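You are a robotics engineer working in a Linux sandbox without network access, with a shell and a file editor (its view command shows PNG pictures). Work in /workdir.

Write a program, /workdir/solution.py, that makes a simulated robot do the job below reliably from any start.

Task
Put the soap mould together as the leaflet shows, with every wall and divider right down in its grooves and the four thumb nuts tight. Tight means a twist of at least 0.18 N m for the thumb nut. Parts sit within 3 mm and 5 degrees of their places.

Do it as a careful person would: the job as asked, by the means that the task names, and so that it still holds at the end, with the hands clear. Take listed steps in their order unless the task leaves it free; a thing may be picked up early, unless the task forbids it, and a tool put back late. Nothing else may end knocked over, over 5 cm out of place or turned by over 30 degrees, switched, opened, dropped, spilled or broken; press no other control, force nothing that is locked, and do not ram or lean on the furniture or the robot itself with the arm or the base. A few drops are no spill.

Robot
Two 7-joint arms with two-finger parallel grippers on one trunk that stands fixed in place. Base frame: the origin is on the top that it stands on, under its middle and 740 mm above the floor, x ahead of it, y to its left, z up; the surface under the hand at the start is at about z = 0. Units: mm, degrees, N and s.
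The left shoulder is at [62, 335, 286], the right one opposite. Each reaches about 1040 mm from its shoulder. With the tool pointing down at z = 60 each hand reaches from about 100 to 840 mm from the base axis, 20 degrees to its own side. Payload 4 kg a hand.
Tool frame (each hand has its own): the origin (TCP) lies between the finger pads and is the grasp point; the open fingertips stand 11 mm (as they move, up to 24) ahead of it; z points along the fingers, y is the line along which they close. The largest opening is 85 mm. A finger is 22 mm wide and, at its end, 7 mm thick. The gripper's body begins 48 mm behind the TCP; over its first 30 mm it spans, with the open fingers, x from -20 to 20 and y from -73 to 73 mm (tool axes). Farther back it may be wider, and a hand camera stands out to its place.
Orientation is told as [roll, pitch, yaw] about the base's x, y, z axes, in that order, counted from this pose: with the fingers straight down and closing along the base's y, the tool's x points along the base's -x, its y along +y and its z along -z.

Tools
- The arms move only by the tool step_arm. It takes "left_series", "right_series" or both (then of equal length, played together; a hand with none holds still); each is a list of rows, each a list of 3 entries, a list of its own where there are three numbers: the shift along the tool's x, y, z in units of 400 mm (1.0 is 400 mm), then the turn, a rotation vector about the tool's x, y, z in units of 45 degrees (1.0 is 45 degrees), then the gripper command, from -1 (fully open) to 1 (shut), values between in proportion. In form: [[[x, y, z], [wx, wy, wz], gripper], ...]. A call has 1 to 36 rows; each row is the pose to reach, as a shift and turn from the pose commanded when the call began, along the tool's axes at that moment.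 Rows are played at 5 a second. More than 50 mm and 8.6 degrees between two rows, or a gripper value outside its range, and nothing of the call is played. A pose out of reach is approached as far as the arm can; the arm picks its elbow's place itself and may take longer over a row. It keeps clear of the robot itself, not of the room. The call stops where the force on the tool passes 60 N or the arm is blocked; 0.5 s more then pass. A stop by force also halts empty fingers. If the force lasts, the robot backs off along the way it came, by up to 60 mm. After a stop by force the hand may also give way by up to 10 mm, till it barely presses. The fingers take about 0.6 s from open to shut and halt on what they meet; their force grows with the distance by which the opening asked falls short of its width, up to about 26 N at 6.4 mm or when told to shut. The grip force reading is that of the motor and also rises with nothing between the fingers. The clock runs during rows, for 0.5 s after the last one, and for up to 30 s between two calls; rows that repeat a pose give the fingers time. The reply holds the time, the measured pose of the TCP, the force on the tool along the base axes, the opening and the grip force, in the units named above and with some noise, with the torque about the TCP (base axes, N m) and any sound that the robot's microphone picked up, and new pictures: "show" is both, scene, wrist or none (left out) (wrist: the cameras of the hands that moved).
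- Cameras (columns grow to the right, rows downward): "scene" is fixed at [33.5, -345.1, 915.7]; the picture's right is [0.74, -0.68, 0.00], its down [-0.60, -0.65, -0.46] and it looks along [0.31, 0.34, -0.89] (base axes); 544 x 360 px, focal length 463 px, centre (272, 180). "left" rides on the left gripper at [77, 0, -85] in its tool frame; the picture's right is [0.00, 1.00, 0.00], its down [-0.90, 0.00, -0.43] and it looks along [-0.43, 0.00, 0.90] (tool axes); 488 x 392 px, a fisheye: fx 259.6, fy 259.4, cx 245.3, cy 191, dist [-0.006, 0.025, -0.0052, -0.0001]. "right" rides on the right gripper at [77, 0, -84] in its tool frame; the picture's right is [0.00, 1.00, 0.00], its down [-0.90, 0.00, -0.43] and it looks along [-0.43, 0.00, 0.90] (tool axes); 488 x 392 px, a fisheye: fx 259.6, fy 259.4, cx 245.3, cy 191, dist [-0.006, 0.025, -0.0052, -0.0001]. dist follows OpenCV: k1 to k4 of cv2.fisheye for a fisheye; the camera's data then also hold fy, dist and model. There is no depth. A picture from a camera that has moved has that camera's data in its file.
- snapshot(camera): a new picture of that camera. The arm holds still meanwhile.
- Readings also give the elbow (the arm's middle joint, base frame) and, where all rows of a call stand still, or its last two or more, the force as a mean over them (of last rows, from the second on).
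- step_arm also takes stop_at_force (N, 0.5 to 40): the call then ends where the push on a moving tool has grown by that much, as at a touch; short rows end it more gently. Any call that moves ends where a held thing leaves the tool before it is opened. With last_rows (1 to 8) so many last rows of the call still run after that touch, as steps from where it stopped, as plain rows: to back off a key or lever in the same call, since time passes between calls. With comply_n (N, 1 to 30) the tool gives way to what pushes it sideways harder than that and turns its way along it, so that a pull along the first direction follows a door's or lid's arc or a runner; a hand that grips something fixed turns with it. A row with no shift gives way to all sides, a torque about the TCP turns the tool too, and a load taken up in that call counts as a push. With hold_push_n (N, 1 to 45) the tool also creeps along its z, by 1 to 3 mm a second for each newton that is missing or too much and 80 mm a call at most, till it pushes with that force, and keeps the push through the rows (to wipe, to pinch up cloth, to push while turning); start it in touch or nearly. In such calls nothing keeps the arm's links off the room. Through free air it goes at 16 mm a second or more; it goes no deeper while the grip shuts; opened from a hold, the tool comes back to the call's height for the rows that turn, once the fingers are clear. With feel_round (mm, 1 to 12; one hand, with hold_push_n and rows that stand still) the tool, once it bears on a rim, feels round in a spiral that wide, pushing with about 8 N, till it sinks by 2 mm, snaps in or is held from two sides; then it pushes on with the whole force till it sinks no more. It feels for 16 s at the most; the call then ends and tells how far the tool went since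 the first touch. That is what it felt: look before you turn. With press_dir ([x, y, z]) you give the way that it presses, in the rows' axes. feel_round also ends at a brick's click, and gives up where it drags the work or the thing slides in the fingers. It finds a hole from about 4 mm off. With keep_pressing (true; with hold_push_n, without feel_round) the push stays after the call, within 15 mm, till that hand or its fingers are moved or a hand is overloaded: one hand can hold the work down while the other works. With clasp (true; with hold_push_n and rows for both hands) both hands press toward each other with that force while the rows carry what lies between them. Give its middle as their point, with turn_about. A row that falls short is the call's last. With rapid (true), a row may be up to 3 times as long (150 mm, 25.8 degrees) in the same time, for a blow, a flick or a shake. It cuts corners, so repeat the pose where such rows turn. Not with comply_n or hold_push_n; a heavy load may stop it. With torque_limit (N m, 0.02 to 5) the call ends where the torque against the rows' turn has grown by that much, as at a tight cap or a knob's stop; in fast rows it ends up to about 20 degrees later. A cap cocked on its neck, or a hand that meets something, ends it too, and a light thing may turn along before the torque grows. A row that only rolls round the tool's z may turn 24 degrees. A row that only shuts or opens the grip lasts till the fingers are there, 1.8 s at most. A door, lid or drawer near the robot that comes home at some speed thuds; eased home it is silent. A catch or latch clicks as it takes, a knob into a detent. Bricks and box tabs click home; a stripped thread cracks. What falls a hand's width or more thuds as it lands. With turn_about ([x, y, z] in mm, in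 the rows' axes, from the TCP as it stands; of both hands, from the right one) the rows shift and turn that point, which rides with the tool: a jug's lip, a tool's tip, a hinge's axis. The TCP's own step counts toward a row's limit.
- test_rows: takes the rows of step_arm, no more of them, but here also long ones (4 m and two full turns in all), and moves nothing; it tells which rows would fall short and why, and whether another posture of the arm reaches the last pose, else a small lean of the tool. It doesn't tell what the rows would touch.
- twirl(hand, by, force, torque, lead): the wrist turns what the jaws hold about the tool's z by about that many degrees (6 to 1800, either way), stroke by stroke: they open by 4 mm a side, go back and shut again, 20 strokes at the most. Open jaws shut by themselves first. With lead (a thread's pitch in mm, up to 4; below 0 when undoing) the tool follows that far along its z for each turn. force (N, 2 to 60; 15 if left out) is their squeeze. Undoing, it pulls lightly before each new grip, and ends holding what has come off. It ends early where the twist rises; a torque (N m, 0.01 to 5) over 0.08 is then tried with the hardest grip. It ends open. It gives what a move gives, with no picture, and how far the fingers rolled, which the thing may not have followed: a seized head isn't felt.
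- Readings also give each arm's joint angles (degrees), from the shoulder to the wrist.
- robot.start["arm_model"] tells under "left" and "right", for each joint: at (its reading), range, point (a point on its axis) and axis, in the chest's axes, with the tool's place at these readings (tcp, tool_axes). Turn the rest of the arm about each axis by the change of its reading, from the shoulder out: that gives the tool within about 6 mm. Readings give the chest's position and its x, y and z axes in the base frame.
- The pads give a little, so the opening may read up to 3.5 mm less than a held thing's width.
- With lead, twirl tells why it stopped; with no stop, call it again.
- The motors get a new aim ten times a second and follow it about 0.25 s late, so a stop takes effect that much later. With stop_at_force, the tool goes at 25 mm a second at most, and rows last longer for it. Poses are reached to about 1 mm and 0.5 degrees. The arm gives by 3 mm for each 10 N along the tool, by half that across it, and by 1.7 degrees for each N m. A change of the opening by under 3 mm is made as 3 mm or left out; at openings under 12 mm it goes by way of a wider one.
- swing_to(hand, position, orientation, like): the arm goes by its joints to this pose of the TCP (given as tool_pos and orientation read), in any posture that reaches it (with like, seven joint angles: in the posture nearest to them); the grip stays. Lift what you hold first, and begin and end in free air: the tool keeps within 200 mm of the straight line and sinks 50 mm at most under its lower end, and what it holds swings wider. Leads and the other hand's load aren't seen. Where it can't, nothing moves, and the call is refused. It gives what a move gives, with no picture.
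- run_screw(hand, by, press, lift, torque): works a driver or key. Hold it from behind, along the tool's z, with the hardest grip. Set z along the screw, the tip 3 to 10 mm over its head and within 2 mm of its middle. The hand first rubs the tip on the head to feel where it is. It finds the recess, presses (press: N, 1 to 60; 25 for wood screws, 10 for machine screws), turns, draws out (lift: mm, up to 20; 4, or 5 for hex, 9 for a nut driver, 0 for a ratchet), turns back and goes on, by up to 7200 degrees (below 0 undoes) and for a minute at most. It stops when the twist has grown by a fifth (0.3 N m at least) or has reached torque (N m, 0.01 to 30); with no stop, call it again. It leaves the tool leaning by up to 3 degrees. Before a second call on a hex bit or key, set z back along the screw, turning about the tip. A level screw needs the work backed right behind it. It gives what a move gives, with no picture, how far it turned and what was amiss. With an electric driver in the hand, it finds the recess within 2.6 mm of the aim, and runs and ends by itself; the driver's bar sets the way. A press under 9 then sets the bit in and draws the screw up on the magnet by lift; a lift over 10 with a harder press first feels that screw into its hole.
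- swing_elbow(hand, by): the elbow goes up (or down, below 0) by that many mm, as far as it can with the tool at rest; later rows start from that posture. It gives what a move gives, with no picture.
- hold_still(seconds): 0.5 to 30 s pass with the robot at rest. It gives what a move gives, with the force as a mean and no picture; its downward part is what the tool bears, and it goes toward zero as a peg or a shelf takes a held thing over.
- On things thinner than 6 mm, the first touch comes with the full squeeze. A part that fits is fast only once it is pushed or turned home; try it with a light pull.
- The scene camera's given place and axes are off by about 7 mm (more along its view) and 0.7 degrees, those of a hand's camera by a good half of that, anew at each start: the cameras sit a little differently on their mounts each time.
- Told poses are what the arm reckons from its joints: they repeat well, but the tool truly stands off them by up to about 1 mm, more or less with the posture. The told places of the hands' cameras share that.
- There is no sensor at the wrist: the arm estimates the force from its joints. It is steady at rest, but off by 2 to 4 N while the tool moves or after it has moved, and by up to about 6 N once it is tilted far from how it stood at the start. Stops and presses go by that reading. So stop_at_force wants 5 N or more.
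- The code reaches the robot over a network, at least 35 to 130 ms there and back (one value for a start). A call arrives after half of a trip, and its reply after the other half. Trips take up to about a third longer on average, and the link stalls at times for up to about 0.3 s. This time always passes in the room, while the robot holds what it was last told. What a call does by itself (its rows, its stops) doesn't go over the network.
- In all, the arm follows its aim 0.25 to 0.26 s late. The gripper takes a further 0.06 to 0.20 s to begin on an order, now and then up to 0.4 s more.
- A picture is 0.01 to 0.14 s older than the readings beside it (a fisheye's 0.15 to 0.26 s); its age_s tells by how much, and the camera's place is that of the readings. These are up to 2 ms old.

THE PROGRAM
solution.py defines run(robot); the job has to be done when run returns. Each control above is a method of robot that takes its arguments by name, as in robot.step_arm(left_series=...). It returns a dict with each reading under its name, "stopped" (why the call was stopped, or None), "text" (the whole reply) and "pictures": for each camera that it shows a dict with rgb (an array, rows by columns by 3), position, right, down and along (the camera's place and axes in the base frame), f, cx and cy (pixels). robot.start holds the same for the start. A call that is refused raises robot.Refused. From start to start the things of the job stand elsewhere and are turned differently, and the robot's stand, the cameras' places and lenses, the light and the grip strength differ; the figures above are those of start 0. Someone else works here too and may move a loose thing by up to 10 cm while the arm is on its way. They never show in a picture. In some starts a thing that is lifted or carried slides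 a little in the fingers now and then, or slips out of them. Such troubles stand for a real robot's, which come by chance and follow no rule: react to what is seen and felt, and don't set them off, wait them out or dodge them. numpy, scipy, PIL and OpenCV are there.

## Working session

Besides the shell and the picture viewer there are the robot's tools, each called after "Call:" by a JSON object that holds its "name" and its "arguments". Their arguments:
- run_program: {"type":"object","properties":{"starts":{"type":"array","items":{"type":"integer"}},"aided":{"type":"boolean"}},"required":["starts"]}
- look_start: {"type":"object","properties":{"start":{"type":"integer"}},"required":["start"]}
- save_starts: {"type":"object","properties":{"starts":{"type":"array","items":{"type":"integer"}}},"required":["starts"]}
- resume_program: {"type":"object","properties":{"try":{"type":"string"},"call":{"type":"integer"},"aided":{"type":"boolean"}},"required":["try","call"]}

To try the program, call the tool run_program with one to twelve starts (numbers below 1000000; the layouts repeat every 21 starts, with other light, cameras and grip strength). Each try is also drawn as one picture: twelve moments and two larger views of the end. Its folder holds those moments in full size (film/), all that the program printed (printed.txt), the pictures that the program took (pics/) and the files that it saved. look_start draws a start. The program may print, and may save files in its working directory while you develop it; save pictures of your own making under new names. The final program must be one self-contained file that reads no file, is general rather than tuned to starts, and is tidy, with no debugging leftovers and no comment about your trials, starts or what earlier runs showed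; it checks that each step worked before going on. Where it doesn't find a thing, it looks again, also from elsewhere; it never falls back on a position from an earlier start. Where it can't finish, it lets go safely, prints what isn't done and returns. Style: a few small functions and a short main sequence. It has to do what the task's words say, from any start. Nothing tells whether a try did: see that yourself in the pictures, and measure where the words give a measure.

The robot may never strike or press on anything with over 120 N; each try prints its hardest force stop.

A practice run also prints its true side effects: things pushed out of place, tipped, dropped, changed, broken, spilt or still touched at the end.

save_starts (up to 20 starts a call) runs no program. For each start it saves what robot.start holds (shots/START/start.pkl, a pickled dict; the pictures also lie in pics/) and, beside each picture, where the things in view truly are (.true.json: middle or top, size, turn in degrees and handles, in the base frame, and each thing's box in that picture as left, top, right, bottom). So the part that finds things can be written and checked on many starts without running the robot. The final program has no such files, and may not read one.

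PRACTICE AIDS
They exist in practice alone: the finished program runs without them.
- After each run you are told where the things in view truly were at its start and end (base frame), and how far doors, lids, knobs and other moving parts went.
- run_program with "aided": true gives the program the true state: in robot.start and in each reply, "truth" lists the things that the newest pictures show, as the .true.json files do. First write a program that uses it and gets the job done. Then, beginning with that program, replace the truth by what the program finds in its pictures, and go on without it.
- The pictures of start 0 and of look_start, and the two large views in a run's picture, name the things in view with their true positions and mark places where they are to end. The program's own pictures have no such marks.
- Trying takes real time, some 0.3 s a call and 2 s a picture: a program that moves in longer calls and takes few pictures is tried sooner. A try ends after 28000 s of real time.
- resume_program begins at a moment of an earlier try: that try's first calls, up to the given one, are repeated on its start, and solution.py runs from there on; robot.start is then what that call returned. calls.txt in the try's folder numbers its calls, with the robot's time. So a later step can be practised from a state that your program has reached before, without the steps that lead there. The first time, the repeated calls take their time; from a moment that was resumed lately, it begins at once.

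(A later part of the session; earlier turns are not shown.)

```bash
cd /workdir; cat src/c_vision.py
```

```text
# ---------------------------------------------------------------- finding things in pictures

class View:
    """A picture from a hand's camera."""

    def __init__(self, picture, hand):
        self.data, self.hand, self.rgb = picture, hand, picture["rgb"]
        self.told = camera_pose(picture)
        self.tool, self.opening = self.told @ inv(hand.camera), hand.opening

    @property
    def pose(self):
        return self.told @ self.hand.mount

    def spread(self, angle):
        return angle * np.polyval([*self.data["dist"][::-1], 1], angle ** 2).astype(angle.dtype)

    def pixels(self, points):
        """Where points that are given in the camera's axes fall in the picture."""
        r = np.hypot(points[..., 0], points[..., 1]) + 1e-6
        gain = self.spread(np.arctan2(r, points[..., 2])) / r
        d = self.data
        return np.stack([d["f"] * gain * points[..., 0] + d["cx"], d["fy"] * gain * points[..., 1] + d["cy"]], -1)

    def project(self, points):
        return self.pixels(apply(inv(self.pose), points))

    def rays(self, pixels):
        xy = (pixels - [self.data["cx"], self.data["cy"]]) / [self.data["f"], self.data["fy"]]
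        r, table = norm(xy, axis=-1, keepdims=True) + 1e-9, np.linspace(0, 1.5, 150)
        angle = np.interp(r, self.spread(table), table)
        return np.concatenate([xy / r * np.sin(angle), np.cos(angle)], -1) @ self.pose[:3, :3].T

    def inside(self, pixels):
        off = pixels - np.float32(self.rgb.shape[1::-1]) / 2
        return (abs(off[..., 0]) < self.rgb.shape[1] / 2 - 5) & (abs(off[..., 1]) < self.rgb.shape[0] / 2 - 5) & ((off ** 2).sum(-1) < 275 ** 2)

    def cast(self, rays, solids):
        """How many of its own lengths each ray goes before it meets a solid or the hand."""
        nearest = np.full(len(rays), np.inf)
        for shape, T in [*solids, (gripper(self.opening), self.tool)]:
            eye, local = apply(inv(T), self.pose[:3, 3]), (rays @ T[:3, :3] + 1e-9).T
            for low, high in shape.boxes:
                a, b = (low + 0.3 - eye)[:, None] / local, (high - 0.3 - eye)[:, None] / local
                near, far = np.minimum(a, b).max(0), np.maximum(a, b).min(0)
                nearest = np.where((0 < near) & (near < far), np.minimum(near, nearest), nearest)
        return nearest

    def depths(self, solids):
        """The distance to the solids, for each block of 4 x 4 pixels."""
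        grid = np.stack(np.meshgrid(np.arange(1.5, self.rgb.shape[1], 4), np.arange(1.5, self.rgb.shape[0], 4)), -1)
        return self.cast(self.rays(grid).reshape(-1, 3), solids).reshape(grid.shape[:2])

    def tints(self):
        r, g, b = np.log(cv2.GaussianBlur(self.rgb.astype(np.float32), (0, 0), 0.6) + 4).transpose(2, 0, 1)
        return np.stack([r - g, g - b, g], -1)

    @cached_property
    def colours(self):
        """For each colour, how well each pixel has it (0 to 255). In glare, pixels may be redder than they look."""
        tints = self.tints() - self.hand.board_tint
        glare = (self.rgb > 243) * np.float32([0.25, 0.3, 0.3])
        misses = [(np.maximum(low - tints - glare, tints - high) / [0.05, 0.06, 0.2]).max(-1) for low, high in COLOURS]
        misses[BRASS] = np.minimum(misses[BRASS], np.maximum(misses[SHINE], 0.25))
        return np.uint8(255 * np.clip(1 - np.array(misses[:SHINE]), 0, 1))

    @cached_property
    def outlines(self):
        """Which pixels lie on an edge, and which way the edge runs."""
        smooth = cv2.GaussianBlur(self.rgb.astype(np.float32), (0, 0), 0.8)
        dx, dy = (cv2.Sobel(smooth, cv2.CV_32F, i, 1 - i) for i in (1, 0))
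        channel = (dx ** 2 + dy ** 2).argmax(-1)[..., None]
        dx, dy = (np.take_along_axis(d, channel, -1)[..., 0] for d in (dx, dy))
        return cv2.Canny(np.int16(dx), np.int16(dy), 22, 40, L2gradient=True) > 0, np.float16(np.arctan2(dx, -dy) % np.pi)

    @cached_property
    def edge_gaps(self):
        """For eight directions, the distance (in eighths of a pixel) to the nearest edge that runs that way."""
        edge, angle = self.outlines
        others = [~edge | (abs((angle - k * np.pi / 8 + np.pi / 2) % np.pi - np.pi / 2) > 0.33) for k in range(8)]
        return np.uint8([np.minimum(8 * cv2.distanceTransform(np.uint8(o), cv2.DIST_L2, 3), 255) for o in others])

    def trace(self, points, directions, reach):
        """The edge nearest to each point, to a fraction of a pixel: its place, its normal and its strength."""
        start = self.project(points)
        along = self.project(points + directions) - start
        along /= norm(along, axis=1, keepdims=True) + 1e-9
        across = along[:, ::-1] * [-1, 1]
        steps = np.arange(-reach - 1, reach + 1.01, 0.25)
        lines = [np.float32(start[:, None] + across[:, None] * steps[:, None] + k * along[:, None]) for k in (-1.2, 0, 1.2)]
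        profile = sum(cv2.remap(np.float32(self.rgb), line, None, cv2.INTER_CUBIC) for line in lines) / 3
        slope, steps = norm(profile[:, 4:] - profile[:, :-4], axis=2), steps[3:-3]
        before, here, after = slope[:, :-2], slope[:, 1:-1], slope[:, 2:]
        peaks = here * (here >= before) * (here >= after)
        best = np.arange(len(points)), (peaks * np.exp(-0.5 * (steps / reach) ** 2)).argmax(1)
        offset = steps[best[1]] + np.clip(0.125 * (before - after)[best] / ((before - 2 * here + after)[best] - 1e-9), -0.25, 0.25)
        return start + across * offset[:, None], across, peaks[best]


def camera_pose(picture):
    T = at(*picture["position"])
    T[:3, :3] = Rotation.from_matrix(np.transpose([picture[axis] for axis in ("right", "down", "along")])).as_matrix()
    return T


def face_widths(edges, eyes):
    """How wide, in pixels, the two faces at each edge point look from each eye; below zero for a face turned away."""
    sight = eyes[..., None, :] - edges[:, 0]
    scale = 260 / (sight ** 2).sum(-1)
    return (sight * edges[:, 2]).sum(-1) * scale, (sight * edges[:, 3]).sum(-1) * scale


def match(shape, T, view, reach, solids):
    """The shape's edge points that are in sight, the edges found near them, and how far to trust each."""
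    points, eye = apply(T, shape.edges[:, 0]), view.pose[:3, 3]
    widths = np.array(face_widths(shape.edges, apply(inv(T), eye)))
    seen = (widths.max(0) > 0) & view.inside(view.project(points))
    seen[seen] = view.cast(points[seen] - eye, [(shape, T), *solids]) > 0.995
    if not seen.any():
        return np.zeros((0, 3)), np.zeros((0, 2)), np.zeros((0, 2)), np.zeros(0), np.zeros(0)
    found, across, strength = view.trace(points[seen], shape.edges[seen, 1] @ T[:3, :3].T / 4, reach)
    crowded = ((widths > 0.5) & (widths < 2.5)).any(0)[seen]
    return shape.edges[seen, 0], found, across, np.where(crowded, 0.2, 1.0), np.clip((strength - 3) / 12, 0, 1)


def robust_solve(residuals, weights, spread, scale):
    x = np.zeros(len(spread))
    start = residuals(x)
    slopes = np.stack([(residuals(0.01 * e) - start) / 0.01 for e in np.eye(len(x))], 1)
    prior = np.diag(np.maximum(spread, 1e-5) ** -2.0)
    for _ in range(8):
        w = weights / (1 + ((start + slopes @ x) / scale) ** 2)
        x = -np.linalg.solve(slopes.T @ (slopes * w[:, None]) + prior, slopes.T @ (w * start))
    return x, start + slopes @ x


def fit(shape, T, views, spread, solids=(), reaches=(3, 2, 1.5), calibrate=False):
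    """Fits the pose, and if asked the camera's mount too, to the edges. Also tells what share of them was found."""
    hand, quality = views[0].hand, 0.0
    for reach in reaches:
        found = [match(shape, T, view, reach, solids) for view in views]
        trust, strength = (np.concatenate([m[i] for m in found]) for i in (3, 4))
        if len(trust) < 8:
            return T, 0.0

        def residuals(x):
            moved = [inv(view.pose @ twist(x[6:])) @ T @ twist(x[:6]) for view in views]
            return np.concatenate([((view.pixels(apply(M, m[0])) - m[1]) * m[2]).sum(1) for view, M, m in zip(views, moved, found)])

        x, left = robust_solve(residuals, trust * strength, np.r_[spread, np.repeat([5.0, 1.0], 3) * calibrate], reach / 4)
        T, quality = T @ twist(x[:6]), np.average(strength * (abs(left) < 0.8), weights=trust)
        if calibrate:
            hand.mount = hand.mount @ twist(x[6:])
    return T, quality


def likeness(shape, poses, views, depths, blur, count=100):
    """How well the shape's edges and colours show at each pose: up to 1, and below 0 for poses that are belied."""
    length = np.cumsum(norm(shape.edges[:, 1], axis=1) ** 0.7)
    chosen = np.unique(np.searchsorted(length, np.linspace(0, length[-1], count)))
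    edges, colours = np.float32(shape.edges[chosen]), shape.colours[chosen]
    widths = norm(edges[:, 2:], axis=2, keepdims=True)
    inset = (edges[:, 2:] / widths * np.minimum(3, widths[:, ::-1] / 2)).sum(1)
    points = np.concatenate([edges[:, 0], edges[:, 0] + edges[:, 1], edges[:, 0] - inset])
    total, seen = np.zeros((2, len(poses)))
    for view, depth in zip(views, depths):
        away = distance(view.pose, poses)
        i = np.flatnonzero(away < 600)
        local = np.float32(inv(view.pose) @ poses[i])
        turn, shift = local[:, :3, :3], local[:, None, :3, 3]
        spots = points @ turn.swapaxes(1, 2) + shift
        pixel, ahead, inner = np.split(view.pixels(spots), 3, axis=1)
        outer = pixel + (pixel - inner) * 3 / (norm(pixel - inner, axis=2, keepdims=True) + 1e-6)
        faces = np.array(face_widths(edges, -(shift @ turn)[:, 0]))
        visible, border = (faces.max(0) > 0) & view.inside(pixel) & view.inside(inner), faces.min(0) < 0
        (u, v), (iu, iv), (ou, ov) = (np.moveaxis((p * visible[..., None] + 0.5).astype(int), -1, 0) for p in (pixel, inner, outer))
        visible &= norm(spots[:, :len(edges)], axis=2) < depth[v // 4, u // 4] - 2
        way = np.rint(np.arctan2(ahead[..., 1] - pixel[..., 1], ahead[..., 0] - pixel[..., 0]) * 8 / np.pi).astype(int) % 8
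        edge = 1 / (1 + (view.edge_gaps[way, v, u] / (8 * blur)) ** 2)
        colour, beyond = view.colours[colours, iv, iu] / 255, (view.colours[colours, ov, ou] > 200) & border
        weight = visible * np.where(border, 1.0, 0.4) * (350 / np.maximum(away[i, None], 250)) ** 3
        total[i] += (weight * (0.5 * colour + edge * (0.3 + 0.9 * colour) - 0.3 * beyond - 0.7)).sum(1)
        seen[i] += weight.sum(1)
    return total / (seen + 0.1 * len(edges))


def climb(shape, poses, views, depths, spread, rounds=12, tries=40):
    """Improves each pose by random steps that get smaller."""
    for blur, scale in zip(np.geomspace(4, 1.2, rounds), np.geomspace(1, 0.15, rounds)):
        size = (len(poses), tries, 6)
        steps = RANDOM.normal(size=size) * RANDOM.choice([0, 0.25, 1], size) * spread * scale
        steps[:, 0] = 0
        options = poses[:, None] @ twist(steps)
        scores = likeness(shape, options.reshape(-1, 4, 4), views, depths, blur).reshape(size[:2])
        poses = options[np.arange(len(poses)), scores.argmax(1)]
    return poses, scores.max(1)


def refine(shape, T, views, solids, spread):
    """The pose near T (or near one of several) that fits the pictures best, and the share of its edges that were found."""
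    poses, scores = climb(shape, np.tile(T, (4, 1, 1)), views, [view.depths(solids) for view in views], np.array(spread))
    return fit(shape, poses[scores.argmax()], views, spread, solids)


def guesses(shape, view, depth, stances):
    """Turns and shifts each stance so that one of its edges lies along an edge in the picture next to its colour."""
    edge, angle = view.outlines
    v, u = np.nonzero(edge & (cv2.dilate(view.colours[shape.colour], np.ones((5, 5))) > 200))
    pixels = np.c_[u, v]
    rays = view.rays(pixels)
    floor = view.pose[:3, 3] + rays * (view.pose[2, 3] / np.maximum(-rays[:, 2:], 0.01))
    usable = np.flatnonzero(view.inside(pixels) & (depth[v // 4, u // 4] > 100) & (norm(floor - view.pose[:3, 3], axis=1) < 1.5 * view.pose[2, 3]))
    if not len(usable):
        return stances[:0]
    i = RANDOM.choice(usable, len(stances))
    edges = RANDOM.choice(shape.edges[shape.colours == shape.colour], len(stances)) @ stances[:, :3, :3].swapaxes(1, 2)
    point, way = edges[:, 0] + stances[:, :3, 3], np.float32(angle[v[i], u[i]])
    here, ahead = (view.pose[:3, 3] + r * (point[:, 2:] - view.pose[2, 3]) / r[:, 2:] for r in (rays[i], view.rays(pixels[i] + np.c_[np.cos(way), np.sin(way)])))
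    yaw = np.degrees(np.arctan2(*(ahead - here).T[1::-1]) - np.arctan2(*edges[:, 1].T[1::-1])) + RANDOM.choice([0, 180], len(i))
    return twist(np.c_[here, np.zeros((len(i), 2)), yaw]) @ twist(np.c_[-point, np.zeros((len(i), 3))]) @ stances


def standing(shape, count=4000):
    """Stances of a part as it is laid out, and how far a guess at its pose may be off."""
    height = 19 if shape is BAR else BOARD_Z
    return np.tile(at(z=height + shape.size[2] / 2), (count, 1, 1)), np.array([shape.size[0] / 12 + 2, 3, 0, 0, 0, 400 / shape.size[0]])


def tumbled(shape, count=16000):
    """Stances of a part that has fallen: on any side, level or leaning, on the table, the board or the mould."""
    leaning, reach = RANDOM.random(count) < 0.5, 400 / shape.size[0]
    roll = RANDOM.choice([0, 90, -90, 180], count) + leaning * RANDOM.uniform(-45, 45, count)
    pitch = leaning * (RANDOM.random(count) < 0.6) * RANDOM.normal(0, 5 * reach if shape is not NUT else 0, count)
    stances = twist(np.outer(pitch, np.eye(6)[4])) @ twist(np.outer(roll, np.eye(6)[3]))
    floors = [0, BOARD_Z, BOARD_Z, BOARD_Z, 20, RIM_Z, 50, 71]
    stances[:, 2, 3] = RANDOM.choice(floors, count) - shape.lowest(stances)
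    return stances, np.array([shape.size[0] / 12 + 2, 4, 4, 12, reach, reach])


def distinct(shape, poses, count):
    """The first poses that differ clearly from one another."""
    marks, chosen = apply(poses, np.diag([0, 0, 20]) if shape is NUT else np.diag(shape.size / 2)), []
    free = np.ones(len(poses), bool)
    while free.any() and len(chosen) < count:
        chosen.append(free.argmax())
        free &= norm(marks - marks[chosen[-1]], axis=2).max(1) > 15
    return poses[chosen]


def search(shape, views, solids, stances, spread, near, count=1, seeds=()):
    """Up to count poses of the shape among the known solids, with their scores. Near tells which poses may be."""
    def possible(poses, depth):
        others = solids + [(shape, T) for T, _ in found]
        return near(poses) & (clearance(shape.boxes[:1], poses, others) > -depth)

    found, depths = [], [view.depths(solids) for view in views]
    poses = np.concatenate([guesses(shape, view, depth, part) for view, depth, part in zip(views, depths, np.array_split(stances, len(views)))])
    poses = np.array([*seeds, *poses[near(poses)]]).reshape(-1, 4, 4)
    poses = poses[np.argsort(-likeness(shape, poses, views, depths, 4, 40))[:800 * count]]
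    while len(found) < count and len(poses := poses[possible(poses, 6)]):
        best, scores = climb(shape, np.array([*seeds, *distinct(shape, poses, 12)]), views, depths, spread)
        scores -= ~possible(best, 3)
        found.append((best[scores.argmax()], scores.max()))
    return found


def find_board(views):
    """The board is the rectangle round the blue that shows at its height."""
    grid = np.stack(np.meshgrid(np.arange(0, 800, 4.0), np.arange(-600, 700, 4.0), [BOARD_Z]), -1)[:, :, 0]
    blue, seen = np.zeros((2, *grid.shape[:2]))
    for view in views:
        pixel, sight = view.project(grid), view.pose[:3, 3] - grid
        visible = view.inside(pixel) & (sight[..., 2] > 0.6 * norm(sight, axis=2))
        u, v = np.moveaxis((pixel * visible[..., None] + 0.5).astype(int), -1, 0)
        visible &= np.isinf(view.depths([])[v // 4, u // 4])
        blue, seen = blue + visible * view.colours[BLUE, v, u] / 255, seen + visible
    mask = cv2.morphologyEx(np.uint8(blue > 0.4 * seen), cv2.MORPH_OPEN, np.ones((3, 3)))
    _, labels, stats, _ = cv2.connectedComponentsWithStats(cv2.morphologyEx(mask, cv2.MORPH_CLOSE, np.ones((13, 13))))
    middle, size, yaw = cv2.minAreaRect(np.float32(grid[labels == 1 + stats[1:, 4].argmax()][:, :2]))
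    half = np.r_[size, 0] / 2 + [2, 2, BOARD_Z / 2]
    return Thing(Shape("board", 2 * half, BLUE, [(-half, half)]), at(*middle, BOARD_Z / 2, yaw))


def board_tint(views):
    tints = np.concatenate([view.tints()[:200:4, ::4].reshape(-1, 3) for view in views])
    return np.median(tints[(tints[:, 0] < -0.04) & (tints[:, 2] > 3.7)], 0)


def grooves_seen(shape, T, views, solids):
    """The share of a wall's grooves whose edges show where this pose has them."""
    hits = []
    for view in views:
        points, found, across, _, strength = match(shape, T, view, 2, solids)
        groove = (points[:, 1] < shape.size[1] / 2 - 0.1) & (points[:, 1] > 1) & (abs(points[:, 0]) < shape.size[0] / 2 - 1) & (points[:, 2] > 20)
        hits += list((strength * (abs(((view.project(apply(T, points)) - found) * across).sum(1)) < 1.2))[groove])
    return sum(hits) / (len(hits) + 1)
```

```bash
cd /workdir; cat src/d_hand.py src/e_bench.py
```

```text
# ---------------------------------------------------------------- moving a hand

class Mishap(Exception):
    """A step did not work, and is to be tried again."""


class Hand:
    """An arm with its gripper and camera. While it holds a part, grip is the tool's pose in that part's axes."""

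    def __init__(self, robot, side):
        self.robot, self.side, self.sense = robot, side, 1 if side == "left" else -1
        self.shoulder = np.add(robot.start["chest position"], robot.start["arm_model"][side]["point"][1])
        self.rest = at(380, 460 * self.sense, 280, 180) @ DOWN
        self.width, self.part, self.grip, self.misses = 85.0, None, None, 0
        self.mount, self.board_tint = np.eye(4), None
        self.read(robot.start)
        self.camera = inv(self.pose) @ camera_pose(robot.start["pictures"][side])

    def read(self, reply):
        """Takes in a reply, and tells why the call was stopped, if it was."""
        self.pose = at(*reply[self.side + "_tool_pos"])
        self.pose[:3, :3] = Rotation.from_euler("xyz", reply[self.side + "_orientation"], degrees=True).as_matrix() @ DOWN[:3, :3]
        self.opening, self.aim, self.reply = reply[self.side + "_width"], self.pose, reply
        if part := self.part:
            part.pose = self.pose @ inv(self.grip)
            if self.opening < 1.5:
                self.part, part.lost = None, True
                raise Mishap(f"a {part.shape.name} slipped out of the fingers")
        return reply["stopped"]

    def rows(self, poses):
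        rows, last = [], np.zeros(3)
        for T in poses:
            shift, turn = np.split(untwist(inv(self.aim) @ T), 2)
            last = min(turn, turn - 360 * turn / (norm(turn) + 1e-9), key=lambda t: norm(t - last))
            rows.append([(shift / 400).tolist(), (last / 45).tolist(), 1 - 2 * self.width / 85])
        return {self.side + "_series": rows}

    def play(self, poses, **options):
        """Runs through the poses, and tells whether it got to the last one."""
        for i in range(0, len(poses), 36):
            stopped = self.read(self.robot.step_arm(**self.rows(poses[i:i + 36]), **options))
            lag = untwist(inv(self.pose) @ poses[i:i + 36][-1])
            if stopped or norm(lag) > 4:
                return False
            self.aim = self.pose @ twist(0.7 * lag)
        return True

    def wrist(self, T):
        return T[..., :3, 3] - WRIST * T[..., :3, 2] - self.shoulder

    def facing(self, T):
        """The tool's heading with the wrist in the middle of its range, where the camera faces outward."""
        return np.degrees(np.arctan2(self.wrist(T)[..., 1], self.wrist(T)[..., 0])) + 185 - 10 * self.sense

    def roll(self, T):
        return (self.facing(T) - heading(T @ DOWN) + 180) % 360 - 180

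    def strain(self, poses):
        """How awkward each pose is to come down to: 0 at ease, infinite out of reach."""
        stretch = abs(norm([self.wrist(poses), self.wrist(raised(poses, CARRY_Z))], axis=-1) - 483).max(0)
        roll, slant = abs(self.roll(poses)), tilt(poses @ DOWN)
        cost = np.maximum(stretch - 195, 0) / 8 + np.maximum(roll - 110, 0) / 12 + slant / 15
        return np.where((stretch < 227) & (roll < 155) & (slant < 75), cost, np.inf)

    def path(self, goals, step=45.0):
        """Short steps from the present aim through the goals, which keep the wrist within its range."""
        courses = [np.r_[T[:3, 3], lean(T), self.facing(T) - self.roll(T)] for T in (self.aim, *goals)]
        poses = []
        for a, b in zip(courses, courses[1:]):
            count = int(np.ceil(max(norm((b - a)[:3]) / step, (norm((b - a)[3:6]) + abs(b - a)[6]) / 8.2) - 1e-6))
            poses += [twist(c[:6]) @ turned(z=c[6]) @ DOWN for c in np.linspace(a, b, count + 1)[1:]]
        return poses or [goals[-1]]

    def route(self, goal):
        """The way to the goal: over the top of everything, unless the goal is close by."""
        if norm(untwist(inv(self.aim) @ goal)[[0, 1, 3, 4, 5]]) < 12:
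            return [goal]
        return [raised(self.aim, CARRY_Z), raised(goal, CARRY_Z), goal]

    def can_reach(self, goal, *further):
        poses = self.path([*self.route(goal), *further])
        rows = self.rows(poses)[self.side + "_series"][::-(len(poses) // 36 + 1)][::-1]
        return "every row is in reach" in self.robot.test_rows(**{self.side + "_series": rows})["text"]

    def move(self, *goals):
        if not self.play(self.path(goals)):
            raise Mishap(f"the {self.side} hand did not get where it should: {self.reply['stopped']}")

    def travel(self, goal):
        self.move(*self.route(goal))

    def creep(self, goal, step, force):
        """Moves slowly until the goal or a touch, and tells how far short of the goal it is."""
        self.play(self.path([goal], step), stop_at_force=force)
        return distance(self.pose, goal)

    def open(self, width):
        self.width = min(width, 85.0)
        self.play([self.aim])

    def let_go(self):
        self.part = None
        self.open(self.opening + ROOM)

    def rise(self, height=CARRY_Z):
        if self.pose[2, 3] < height - 5:
            self.move(raised(self.aim, height))

    def look(self):
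        self.play([self.aim], show="wrist")
        self.aim = self.pose @ twist(untwist(inv(self.pose) @ self.aim).clip(-0.4, 0.4))
        return View(self.reply["pictures"][self.side], self)

    def park(self):
        if distance(self.pose, self.rest) > 10:
            self.travel(self.rest)
# ---------------------------------------------------------------- knowing what is where

class Bench:
    """The two hands, and what has been seen of the board, the mould and the loose parts."""

    def __init__(self, robot):
        self.hands = Hand(robot, "left"), Hand(robot, "right")
        self.board, self.mould, self.stands, self.parts = None, Thing(mould_base(), None), [], []
        self.setbacks = 0

    def other(self, hand):
        return self.hands[hand is self.hands[0]]

    def solids(self, but=None):
        return [thing for thing in (TABLE, self.board, self.mould, *self.stands, *self.parts) if thing is not but and not thing.lost]

    def covers(self, poses):
        """Which poses lie on the board, or on the table beside it or in front of it."""
        return (abs(apply(inv(at(x=-75) @ self.board.pose), poses[:, :3, 3])) < self.board.shape.size / 2 + 70)[:, :2].all(1)


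def look_from(bench, hand, poses):
    bench.other(hand).park()
    hand.width = hand.width if hand.part else 85.0
    views = []
    for pose in poses:
        hand.play(hand.path(hand.route(pose)))
        views.append(hand.look())
    return views


def survey(bench):
    """Pictures of the whole bench from above, from other places after a setback."""
    views = []
    for hand, rows in zip(bench.hands, (range(120, 481, 90), range(30, -331, -90))):
        shift = RANDOM.uniform(-1, 1, 4) * [20, 40, 30, 25] * bool(bench.setbacks)
        stops = [at(*shift + [325 + 75 * (-1) ** i * hand.sense, y, 280, 180]) @ DOWN for i, y in enumerate(rows)]
        views += look_from(bench, hand, stops)
        if hand.board_tint is None:
            hand.board_tint = board_tint(views[-len(stops):])
    return views


def look_around(bench, thing):
    """Pictures of the place where the thing was last seen, from several sides."""
    x, y = thing.pose[:2, 3]
    hand = min(bench.hands, key=lambda hand: (hand.part is None, (y - 100) * -hand.sense))
    stops = [at(max(x + dx, 250), y + dy, 240, 180) @ DOWN for dx, dy in ((-110, -90), (10, -70), (10, 70), (-110, 90))]
    return look_from(bench, hand, stops[::hand.sense])


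def find_mould(bench, views):
    """Searches the pictures for the mould, which looks much the same turned end for end."""
    mould, spread = bench.mould, np.array([10, 10, 0, 0, 0, 4])
    found = search(mould.shape, views, [], np.tile(at(z=RIM_Z), (3000, 1, 1)), spread, bench.covers)
    if not found or found[0][1] < 0:
        raise Mishap("the mould is not in sight")
    before = np.eye(4) if mould.pose is None else mould.pose
    mould.pose = min(found[0][0] @ mould.shape.twins, key=lambda T: abs(heading(inv(before) @ T)))


def calibrate(bench, hand):
    """Finds how the camera sits on its mount, from pictures of the base with the wrist turned several ways."""
    mould, stops = bench.mould, []
    for roll, y, z in ((-60, 20, 190), (0, 90, 150), (60, 0, 150), (120, 40, 190)):
        above = at(mould.pose[0, 3], mould.pose[1, 3] + y * hand.sense, z)
        stops.append(above @ turned(z=hand.facing(above @ DOWN) - roll * hand.sense) @ DOWN)
    views = look_from(bench, hand, stops)
    hand.mount = np.eye(4)
    pose = fit(mould.shape, mould.pose, views, (20, 20, 0, 0, 0, 10), reaches=(12, 8, 5, 3, 2, 1.5), calibrate=True)[0]
    if min(fit(mould.shape, pose, [view], np.zeros(6), reaches=[1.5])[1] for view in views) < 0.75:
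        hand.mount = np.eye(4)
        raise Mishap("the pictures of the base do not agree")
    mould.pose = pose


def follow_mould(bench, views, solids):
    """Measures the mould's place anew. If it has been moved, looks for it, and the step begins again."""
    mould = bench.mould
    pose, quality = fit(mould.shape, mould.pose, views, (3, 3, 0, 0, 0, 1), solids, (6, 4, 3, 2, 1.5))
    if quality < 0.6:
        pose, quality = refine(mould.shape, mould.pose, views, solids, (8, 8, 0, 0, 0, 3))
    if quality < 0.5:
        find_mould(bench, survey(bench) if bench.setbacks % 2 else look_around(bench, mould))
        raise Mishap("the mould was not where it had been")
    mould.pose = pose


def right_way_up(shape, T, before):
    """Walls and bars look the same upside down. One that lies on its side is taken not to have swung end for end."""
    if shape not in (LONG_WALL, END_WALL, BAR):
        return T
    return max(T, T @ turned(y=180), key=lambda P: P[2, 2] + 0.7 * P[:3, 0] @ before[:3, 0])


def find_parts(bench, shape, views, count):
    """Up to count parts of this shape that are not known yet: as they were laid out or, failing that, fallen."""
    found = []
    for fallen in (False, True)[shape is NUT:]:
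        if len(found) < count:
            stances = tumbled(shape) if fallen else standing(shape)
            poses = search(shape, views, bench.solids() + found, *stances, bench.covers, count - len(found))
            found += [Thing(shape, T, fallen) for T, score in poses if score > 0.1]
    return found


def take_stock(bench):
    """Finds the board, the base and the parts, and calibrates both cameras."""
    views = survey(bench)
    bench.board = find_board(views)
    find_mould(bench, views)
    for hand in bench.hands[::-1]:
        calibrate(bench, hand)
    bench.parts = []
    for shape, slots in STEPS:
        bench.parts += find_parts(bench, shape, views, len(slots))
    bench.stands = [Thing(stand(p.shape), p.pose) for p in bench.parts if p.shape in (LONG_DIVIDER, SHORT_DIVIDER, BAR) and not p.fallen]


def seek(bench, shape):
    """A part of this shape. One that is lost is looked for where it was last seen, and then everywhere."""
    lost = [part for part in bench.parts if part.lost]
    known = [part for part in bench.parts if part.shape is shape and not part.lost]
    if known and not lost:
        return known[0]
    bench.parts = [part for part in bench.parts if not part.lost]
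    found = find_parts(bench, shape, look_around(bench, lost[0]), 1) if lost else []
    found = found or find_parts(bench, shape, survey(bench), 1)
    if not found:
        raise Mishap(f"a {shape.name} is not in sight")
    if lost:
        found[0].pose = right_way_up(shape, found[0].pose, lost[0].pose)
    bench.parts.insert(0, found[0])
    return found[0]


def settle(shape, T, views, solids):
    """Lays a part that is nearly level quite level, on what is under it, if the pictures bear that out."""
    up = np.eye(3)[abs(T[2, :3]).argmax()] * np.sign(T[2, :3])
    level = T @ twist(np.r_[0, 0, 0, np.degrees(np.cross(up, T[2, :3]))])
    level = level @ twist(np.r_[0, 0, 0, np.degrees(np.cross(up, level[2, :3]))])
    floor = min((0, BOARD_Z, RIM_Z), key=lambda z: abs(z - shape.lowest(level)))
    free = 1 - abs(up)
    level, quality = fit(shape, at(z=floor - shape.lowest(level)) @ level, views, np.r_[3 * free, 2 - 2 * free], solids, (6, 4, 3, 2, 1.5))
    return level if quality > fit(shape, T, views, np.zeros(6), solids, [1.5])[1] - 0.06 else T


def relocate(bench, part, views, solids):
    """Measures a loose part's pose from close by, also if it has been shifted."""
    shape, before = part
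    stances, spread = tumbled(shape) if part.fallen else standing(shape)
    stances[::2] = at(*-before[:2, 3]) @ before
    found = search(shape, views, solids, stances, spread, lambda poses: distance(poses, before) < 130, seeds=[before])
    if not found or found[0][1] < 0.1:
        part.lost = True
        raise Mishap(f"the {shape.name} is not where it was")
    pose = right_way_up(shape, found[0][0], before)
    if shape in (LONG_WALL, END_WALL) and not part.fallen:
        options = [fit(shape, T, views, np.minimum(spread, 3), solids)[0] for T in (pose, pose @ turned(z=180))]
        pose = max(options, key=lambda T: grooves_seen(shape, T, views, solids))
    pose = fit(shape, pose, views, np.minimum(spread, 3), solids, (4, 3, 2, 1.5))[0]
    part.pose = settle(shape, pose, views, solids) if part.fallen else pose
```

```bash
cd /workdir; cat src/f_plan.py src/g_steps.py
```

```text
# ---------------------------------------------------------------- choosing grips and places

def nut_grip(pitch=0, bite=8):
    return at(z=2.5) @ turned(y=pitch) @ DOWN @ at(z=bite - fingertips(27))


def plate_grips(shape, side):
    """Grips from the top (side 0), by the edges or from below. Those from the top are best in the middle."""
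    width, height = shape.size[1:] if side % 180 == 0 else shape.size[:0:-1]
    deepest = min(LET_GO.get(shape, 33) - 1, height - 0.8)
    shifts = [x for x in range(-68, 69, 17) if abs(x) < shape.size[0] / 2 - 12]
    for flip, shift, pitch, share in product((0, 180)[:3 - len(shape.twins)], shifts, (0, 8, -8, 16, -16, 28, -28), (1, 0.7)):
        tips = turned(x=side) @ turned(z=flip) @ at(x=shift, z=height / 2 - share * deepest) @ turned(y=pitch) @ DOWN
        yield tips @ at(z=-fingertips(width)), width, abs(abs(shift) - 51 * bool(side)) / 6 + abs(pitch) / 5 + 10 * (1 - share) + abs(side) / 3


def grips(shape):
    """Ways to hold the shape: the tool's poses in its axes, the widths between the fingers, and how poor each way is."""
    if shape is NUT:
        ways = [(nut_grip(pitch, bite), 27, abs(pitch) / 6 + (8 - bite) / 2) for pitch, bite in product(range(-180, 180, 15), (8, 5, 2.5))]
    else:
        ways = [way for side in (0, 90, -90, 180) for way in plate_grips(shape, side)]
    return map(np.array, zip(*ways))


def crowding(poses, widths, solids, costs):
    """Adds to the costs where a hand comes near the solids. They become infinite where it would touch."""
    costs, widths = np.array(costs), np.broadcast_to(widths, poses.shape[:-2])
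    for width in np.unique(widths):
        i, boxes = (widths == width) & np.isfinite(costs), gripper(width, ROOM).boxes
        margin = clearance(boxes, poses[i] @ at(z=-6), solids)
        costs[i] += np.where(clearance(boxes, poses[i], solids) > 0.3, np.maximum(6 - margin, 0) ** 2 / 6, np.inf)
    return costs


def effort(hand, poses):
    """The cost of getting to each pose, and of being there."""
    return hand.strain(poses) + distance(poses, hand.pose) / 150 + abs(hand.roll(poses) - hand.roll(hand.pose)) / 90


def cheapest(bench, costs, count=12):
    """Where the lowest costs are in a table. After setbacks chance has a say, so that other ways get tried."""
    costs = np.array(costs) + RANDOM.random(np.shape(costs)) * max(bench.setbacks - 1, 0)
    order = np.argsort(costs, axis=None)[:count]
    return list(zip(*np.unravel_index(order[np.isfinite(costs.flat[order])], costs.shape)))


def placing(bench, hand, part, slots, holds, widths):
    """The poses that the part may take in the mould, and for each of them and each grip the cost of putting it there."""
    seats = combined(slots, part.shape.twins).reshape(-1, 4, 4)
    poses = combined(at(z=LET_GO.get(part.shape, 0)) @ bench.mould.pose @ seats, holds)
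    costs = np.where(tilt(poses @ DOWN) < 31, hand.strain(poses) + abs(hand.roll(poses)) / 100, np.inf)
    return seats, crowding(poses, widths, bench.solids(part), costs)


def rated_grips(bench, hand, part, slots):
    """The grips, at a high cost if this hand cannot put the part in place with them."""
    holds, widths, flaws = grips(part.shape)
    return holds, widths, flaws + np.minimum(placing(bench, hand, part, slots, holds, widths)[1].min(0), 30)


def choose_pick(bench, part, slots):
    """The hand, the grip and the width for picking the part up."""
    costs = []
    for hand in bench.hands:
        holds, widths, flaws = rated_grips(bench, hand, part, slots)
        poses = combined(part.pose @ part.shape.twins, holds)
        costs.append(crowding(poses, widths, bench.solids(part), np.where(tilt(poses @ DOWN) < 55, flaws + effort(hand, poses), np.inf)))
    for h, twin, i in cheapest(bench, costs, 20):
        hand, pose = bench.hands[h], part.pose @ part.shape.twins[twin]
        bench.other(hand).park()
        if hand.can_reach(pose @ holds[i] @ at(z=-HOVER), pose @ holds[i]):
            part.pose = pose
            return hand, holds[i], widths[i]
    bench.parts.sort(key=lambda other: other is part)
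    raise Mishap(f"no hand can get at the {part.shape.name}")


def choose_seat(bench, hand, slots):
    """The pose in the mould that the held part is to take, if the hand can put it into any of the slots."""
    seats, costs = placing(bench, hand, hand.part, slots, [hand.grip], hand.opening)
    poses = bench.mould.pose @ seats @ hand.grip
    return next((seats[i] for i, in cheapest(bench, costs[:, 0] + effort(hand, poses)) if hand.can_reach(poses[i])), None)


def choose_spot(bench, hand, stances, flaws):
    """A tool pose that sets the held part down in one of the stances, on a free part of the board."""
    shape, (x, y, _) = hand.part.shape, bench.board.shape.size / 2 - 25
    spots = raised(bench.board.pose, BOARD_Z) @ twist(RANDOM.uniform(-1, 1, (2500, 6)) * [x, y, 0, 0, 0, 180])
    others = [thing for thing in bench.solids(hand.part) if thing not in (TABLE, bench.board)]
    spots = spots[clearance(shape.boxes[:1], spots, others) > 30][:400]
    access = np.min([either.strain(at(z=25) @ spots @ DOWN) for either in bench.hands], 0).clip(0, 5)
    poses = combined(spots, [at(z=1 - shape.lowest(T)) @ T @ hand.grip for T in stances])
    costs = crowding(poses, hand.opening, bench.solids(hand.part), flaws + effort(hand, poses) + access[:, None])
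    for i in cheapest(bench, costs, 20):
        if hand.can_reach(poses[i]):
            return poses[i]
    raise Mishap(f"there is no place to set the {shape.name} down")


def choose_meeting(bench, giver, slots):
    """The giver's pose, and the taker's grip and width, for passing the part over with the hands in a V."""
    taker, part = bench.other(giver), giver.part
    holds, widths, costs = rated_grips(bench, taker, part, slots)
    holds, (widths, costs) = combined(part.shape.twins, holds).reshape(-1, 4, 4), np.tile([widths, costs], len(part.shape.twins))
    apart = (holds @ at(z=-WRIST) - giver.grip @ at(z=-WRIST))[:, :3, 3]
    costs = np.where(abs(norm(apart, axis=1) - 400) < 120, costs, np.inf)
    costs = crowding(holds, widths, [(gripper(giver.opening, ROOM), giver.grip)], costs)
    chosen = [i for i, in cheapest(bench, costs, 15)]
    frames = np.tile(np.eye(4), (len(chosen), 1, 1))
    for frame, i in zip(frames, chosen):
        turn = Rotation.align_vectors([apart[i] * taker.sense, -holds[i, :3, 2] - giver.grip[:3, 2]], [(0, 1, 0), (0, 0, 1)])[0]
        frame[:3] = np.c_[turn.as_matrix(), (holds[i] + giver.grip)[:3, 3] / 2]
    places = [at(x, 0, 230, yaw) @ turned(x=roll) for x, yaw, roll in product((380, 450), range(-40, 41, 20), (-15, 0, 15))]
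    poses = combined(places, inv(frames))
    for p, c in cheapest(bench, costs[chosen] + giver.strain(poses @ giver.grip) + taker.strain(poses @ holds[chosen])):
        if giver.can_reach(poses[p, c] @ giver.grip):
            return poses[p, c] @ giver.grip, holds[chosen[c]], widths[chosen[c]]
    raise Mishap(f"the {part.shape.name} cannot be passed to the other hand")


# ---------------------------------------------------------------- handling the parts

def inspect(bench, hand, pose):
    """Two pictures of what the tool would hold at this pose. The hand ends a little way back from there."""
    hover, other = pose @ at(z=-HOVER), bench.other(hand)
    above = raised(at(z=25) @ hover, 140)
    sides = above @ np.array([at(y=45), at(y=-45)])
    gaps = clearance(gripper(hand.width).boxes, sides, [(gripper(other.opening), other.pose)])
    hand.travel(sides[(hand.strain(sides).clip(0, 20) - gaps.clip(0, 50)).argmin()])
    aside = hand.look()
    hand.move(above, hover)
    return [aside, hand.look()]


def grasp(hand, part, grip, width):
    """Goes in from a little way back and shuts the fingers on the part."""
    goal = part.pose @ grip
    hand.move(goal @ at(z=5 - HOVER))
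    if hand.creep(goal, 4, 9) < 3:
        hand.open(0)
    if hand.width or abs(hand.opening - width) > (2.5 if width < 10 else 4):
        hand.open(width + ROOM)
        hand.move(goal @ at(z=-HOVER))
        raise Mishap(f"the fingers did not get round the {part.shape.name}")
    hand.part, hand.misses = part, 0
    hand.grip = grip @ twist(untwist(inv(goal) @ hand.pose) * [1, 0, 1, 0, 1, 0])


def pick(bench, part, slots):
    """Looks at the part from close by until the grip that was chosen still suits, and picks it up."""
    seen_by = None
    for _ in range(5):
        hand, grip, width = choose_pick(bench, part, slots)
        hand.width = width + ROOM
        if hand is seen_by and norm(untwist(inv(hand.pose) @ part.pose @ grip @ at(z=-HOVER))) < 18:
            grasp(hand, part, grip, width)
            hand.play(hand.path([at(z=ENTRY[part.shape] / 2 + 10) @ hand.aim], 8))
            hand.rise()
            return hand
        relocate(bench, part, inspect(bench, hand, part.pose @ grip), bench.solids(part))
        seen_by = hand
    raise Mishap(f"the {part.shape.name} does not show clearly")


def set_down(bench, hand):
    """Stands the held part on the board: upright or, a nut that is held nearly upside down, on its side."""
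    part, tilts = hand.part, np.array((0, 15, -15, 90, -90) if hand.part.shape is NUT else (0, 90, -90, 180))
    pose = choose_spot(bench, hand, [turned(y=a) if part.shape is NUT else turned(x=a) for a in tilts], abs(tilts) / 5)
    hand.travel(at(z=25) @ pose)
    hand.creep(at(z=-3) @ pose, 2, 6)
    hand.let_go()
    part.fallen = True
    hand.move(at(z=10) @ hand.aim @ at(z=-30))
    hand.rise()
    return part


def hand_over(bench, giver, slots):
    """Passes the part to the other hand, which takes it in a better grip."""
    taker, part = bench.other(giver), giver.part
    meeting, grip, width = choose_meeting(bench, giver, slots)
    giver.travel(meeting)
    try:
        taker.width = width + ROOM + 6
        views = inspect(bench, taker, part.pose @ grip)
        giver.open(0)
        part.pose, quality = refine(part.shape, part.pose, views, [(gripper(giver.opening), giver.pose)], (3, 3, 3, 5, 3, 5))
        if quality < 0.45:
            raise Mishap(f"the {part.shape.name} does not show clearly")
        grasp(taker, part, grip, width)
        giver.let_go()
    finally:
        idle = taker if giver.part else giver
        idle.move(idle.aim @ at(z=-70))
        idle.park()
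    return taker


def measure_grip(hand, view):
    """Measures how the part sits in the fingers now. A thin plate, seen edge on, does not show how deep it sits."""
    shape, thick = hand.part.shape, hand.part.shape.size[1] > 10
    spread = (2, 1, 4, 1, 3, 0) if shape is NUT else (hand.misses * thick, 0.7, 5 * thick, 0, 2 * hand.misses * thick, 0.5)
    pose, quality = refine(shape, view.tool @ inv(hand.grip), [view], [], spread)
    if quality > 0.5:
        hand.grip = inv(pose) @ view.tool


def put(bench, hand, seat):
    """Lines the held part up over its seat, lowers it into the grooves or onto the rods, and lets go."""
    def above(height):
        return at(z=height) @ bench.mould.pose @ seat @ hand.grip

    shape = hand.part.shape
    entry, last = ENTRY[shape], LET_GO.get(shape, 0)
    for floor in (CARRY_Z, 0):
        hand.travel(raised(above(entry + 18), floor))
        view = hand.look()
        follow_mould(bench, [view], bench.solids(bench.mould))
        measure_grip(hand, view)
    hand.move(above(entry + 14))
    if hand.creep(above(last or -3), 2, 7) > 5:
        hand.play([hand.aim] * 3, hold_push_n=8, feel_round=3, press_dir=(-hand.pose[2, :3]).tolist())
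    if (hand.pose - above(0))[2, 3] > entry - min(entry / 2, 8):
        hand.misses += 1
        hand.move(at(z=20) @ hand.aim)
        raise Mishap(f"the {shape.name} did not go in")
    hand.let_go()
    hand.move(at(z=45) @ hand.aim)


def misfit(bench, hand, part, seat):
    """How far the part is off its seat (shift and turn), as seen from above."""
    views = inspect(bench, hand, bench.mould.pose @ seat @ hand.grip)
    follow_mould(bench, views, [])
    home = bench.mould.pose @ seat
    part.pose, quality = refine(part.shape, np.array([home, part.pose]), views, bench.solids(part), (1.5, 1, 4, 2, 2, 0.7))
    if quality < 0.4:
        part.lost = True
        raise Mishap(f"the {part.shape.name} is not in its place")
    return untwist(inv(home) @ part.pose) * [1, 1, 1, 1, 1, part.shape is not NUT]


def press(hand, part, off):
    """Pushes a part that stands proud down with the shut fingers, at its higher end."""
    x = -np.sign(off[4]) * (part.shape.size[0] / 2 - 35) * (abs(off[4]) > 1.5)
    pose = hand.aim.copy()
    pose[:3, 3] = apply(part.pose, [x, 0, part.shape.size[2] / 2]) - fingertips(0) * pose[:3, 2]
    hand.open(0)
    hand.move(raised(pose, hand.aim[2, 3]), at(z=10) @ pose)
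    hand.creep(at(z=-off[2] - abs(x * np.radians(off[4])) - 4) @ pose, 2, 15)
    hand.move(at(z=30) @ pose)
    hand.width = part.shape.size[1] + ROOM


def seated(shape, off):
    return norm(off[:3]) < 2.5 and norm(off[3:]) < (8 if shape is NUT else 3)


def install(bench, shape, slots):
    """Puts one part of this shape into one of the slots, and checks that it is right down. Gives the part and its seat."""
    hand = next((hand for hand in bench.hands if hand.part), None) or pick(bench, seek(bench, shape), slots)
    for _ in range(4):
        if hand.misses < 2 and (seat := choose_seat(bench, hand, slots)) is not None:
            break
        stands = shape is NUT or shape.size[1] > 10 and tilt(hand.grip @ DOWN) < 45
        hand = pick(bench, set_down(bench, hand), slots) if stands else hand_over(bench, hand, slots)
    else:
        raise Mishap(f"the {shape.name} is not held in a grip that suits")
    part = hand.part
    put(bench, hand, seat)
    part.fallen, off = True, misfit(bench, hand, part, seat)
    for _ in range(2):
        if shape is not NUT and not seated(shape, off) and off[2] > 1 and norm(off[:2]) < 4:
            press(hand, part, off)
            off = misfit(bench, hand, part, seat)
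    if not seated(shape, off):
        raise Mishap(f"the {shape.name} is not right down")
    return part, seat


def tighten(bench, nut, seat):
    """Runs a nut that sits on its rod down to the bar, and tightens it."""
    poses = bench.mould.pose @ seat @ NUT.twins @ nut_grip()
    costs = [crowding(poses, 27, bench.solids(nut), effort(hand, poses) + abs(hand.roll(poses)) / 60) for hand in bench.hands]
    for h, i in cheapest(bench, costs):
        hand = bench.hands[h]
        bench.other(hand).park()
        if hand.can_reach(poses[i]):
            break
    else:
        raise Mishap("no hand can get at the rod")
    hand.width, hand.grip = 27 + ROOM, NUT.twins[i] @ nut_grip()
    height = misfit(bench, hand, nut, seat)[2].clip(-THREAD, 0)
    if hand.creep(at(z=height) @ bench.mould.pose @ seat @ hand.grip, 4, 9) > 3:
        raise Mishap("the fingers did not get round the thumb nut")
    stops = 0
    for _ in range(7):
        stops = stops + 1 if hand.read(hand.robot.twirl(hand=hand.side, by=720, lead=PITCH, torque=TORQUE)) else 0
        if stops == 2:
            break
    hand.move(at(z=45) @ hand.aim)
    if not seated(NUT, misfit(bench, hand, nut, at(z=-THREAD) @ seat)) or stops < 2:
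        raise Mishap("the thumb nut is not tight")
    return at(z=-THREAD) @ seat


# ---------------------------------------------------------------- the job

class Unfinished(Exception):
    """A step failed too often."""


def persist(bench, step, *arguments, tries=12):
    """Does a step, and after a mishap does it again."""
    for bench.setbacks in range(tries):
        try:
            for hand in bench.hands:
                hand.rise(CARRY_Z * bool(bench.setbacks))
            return step(bench, *arguments)
        except (Mishap, bench.hands[0].robot.Refused) as trouble:
            print("Setback:", trouble)
    raise Unfinished


def clear_hands(bench):
    for hand in bench.hands:
        if hand.part:
            set_down(bench, hand)
    for hand in bench.hands:
        hand.park()


def run(robot):
    bench, left = Bench(robot), {shape: list(slots) for shape, slots in STEPS}
    try:
        persist(bench, take_stock)
        for shape, slots in left.items():
            while slots:
                part, seat = persist(bench, install, shape, slots)
                if shape is NUT:
                    seat = persist(bench, tighten, part, seat)
                bench.mould.shape.take_in(shape, seat)
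                bench.parts.remove(part)
                slots[:] = [slot for slot in slots if distance(slot, seat) > 20]
        print("The mould is together and its nuts are tight.")
    except Unfinished:
        print("Not done:", ", ".join(f"{len(slots)} x {shape.name}" for shape, slots in left.items() if slots))
    with suppress(Unfinished):
        persist(bench, clear_hands, tries=4)
```

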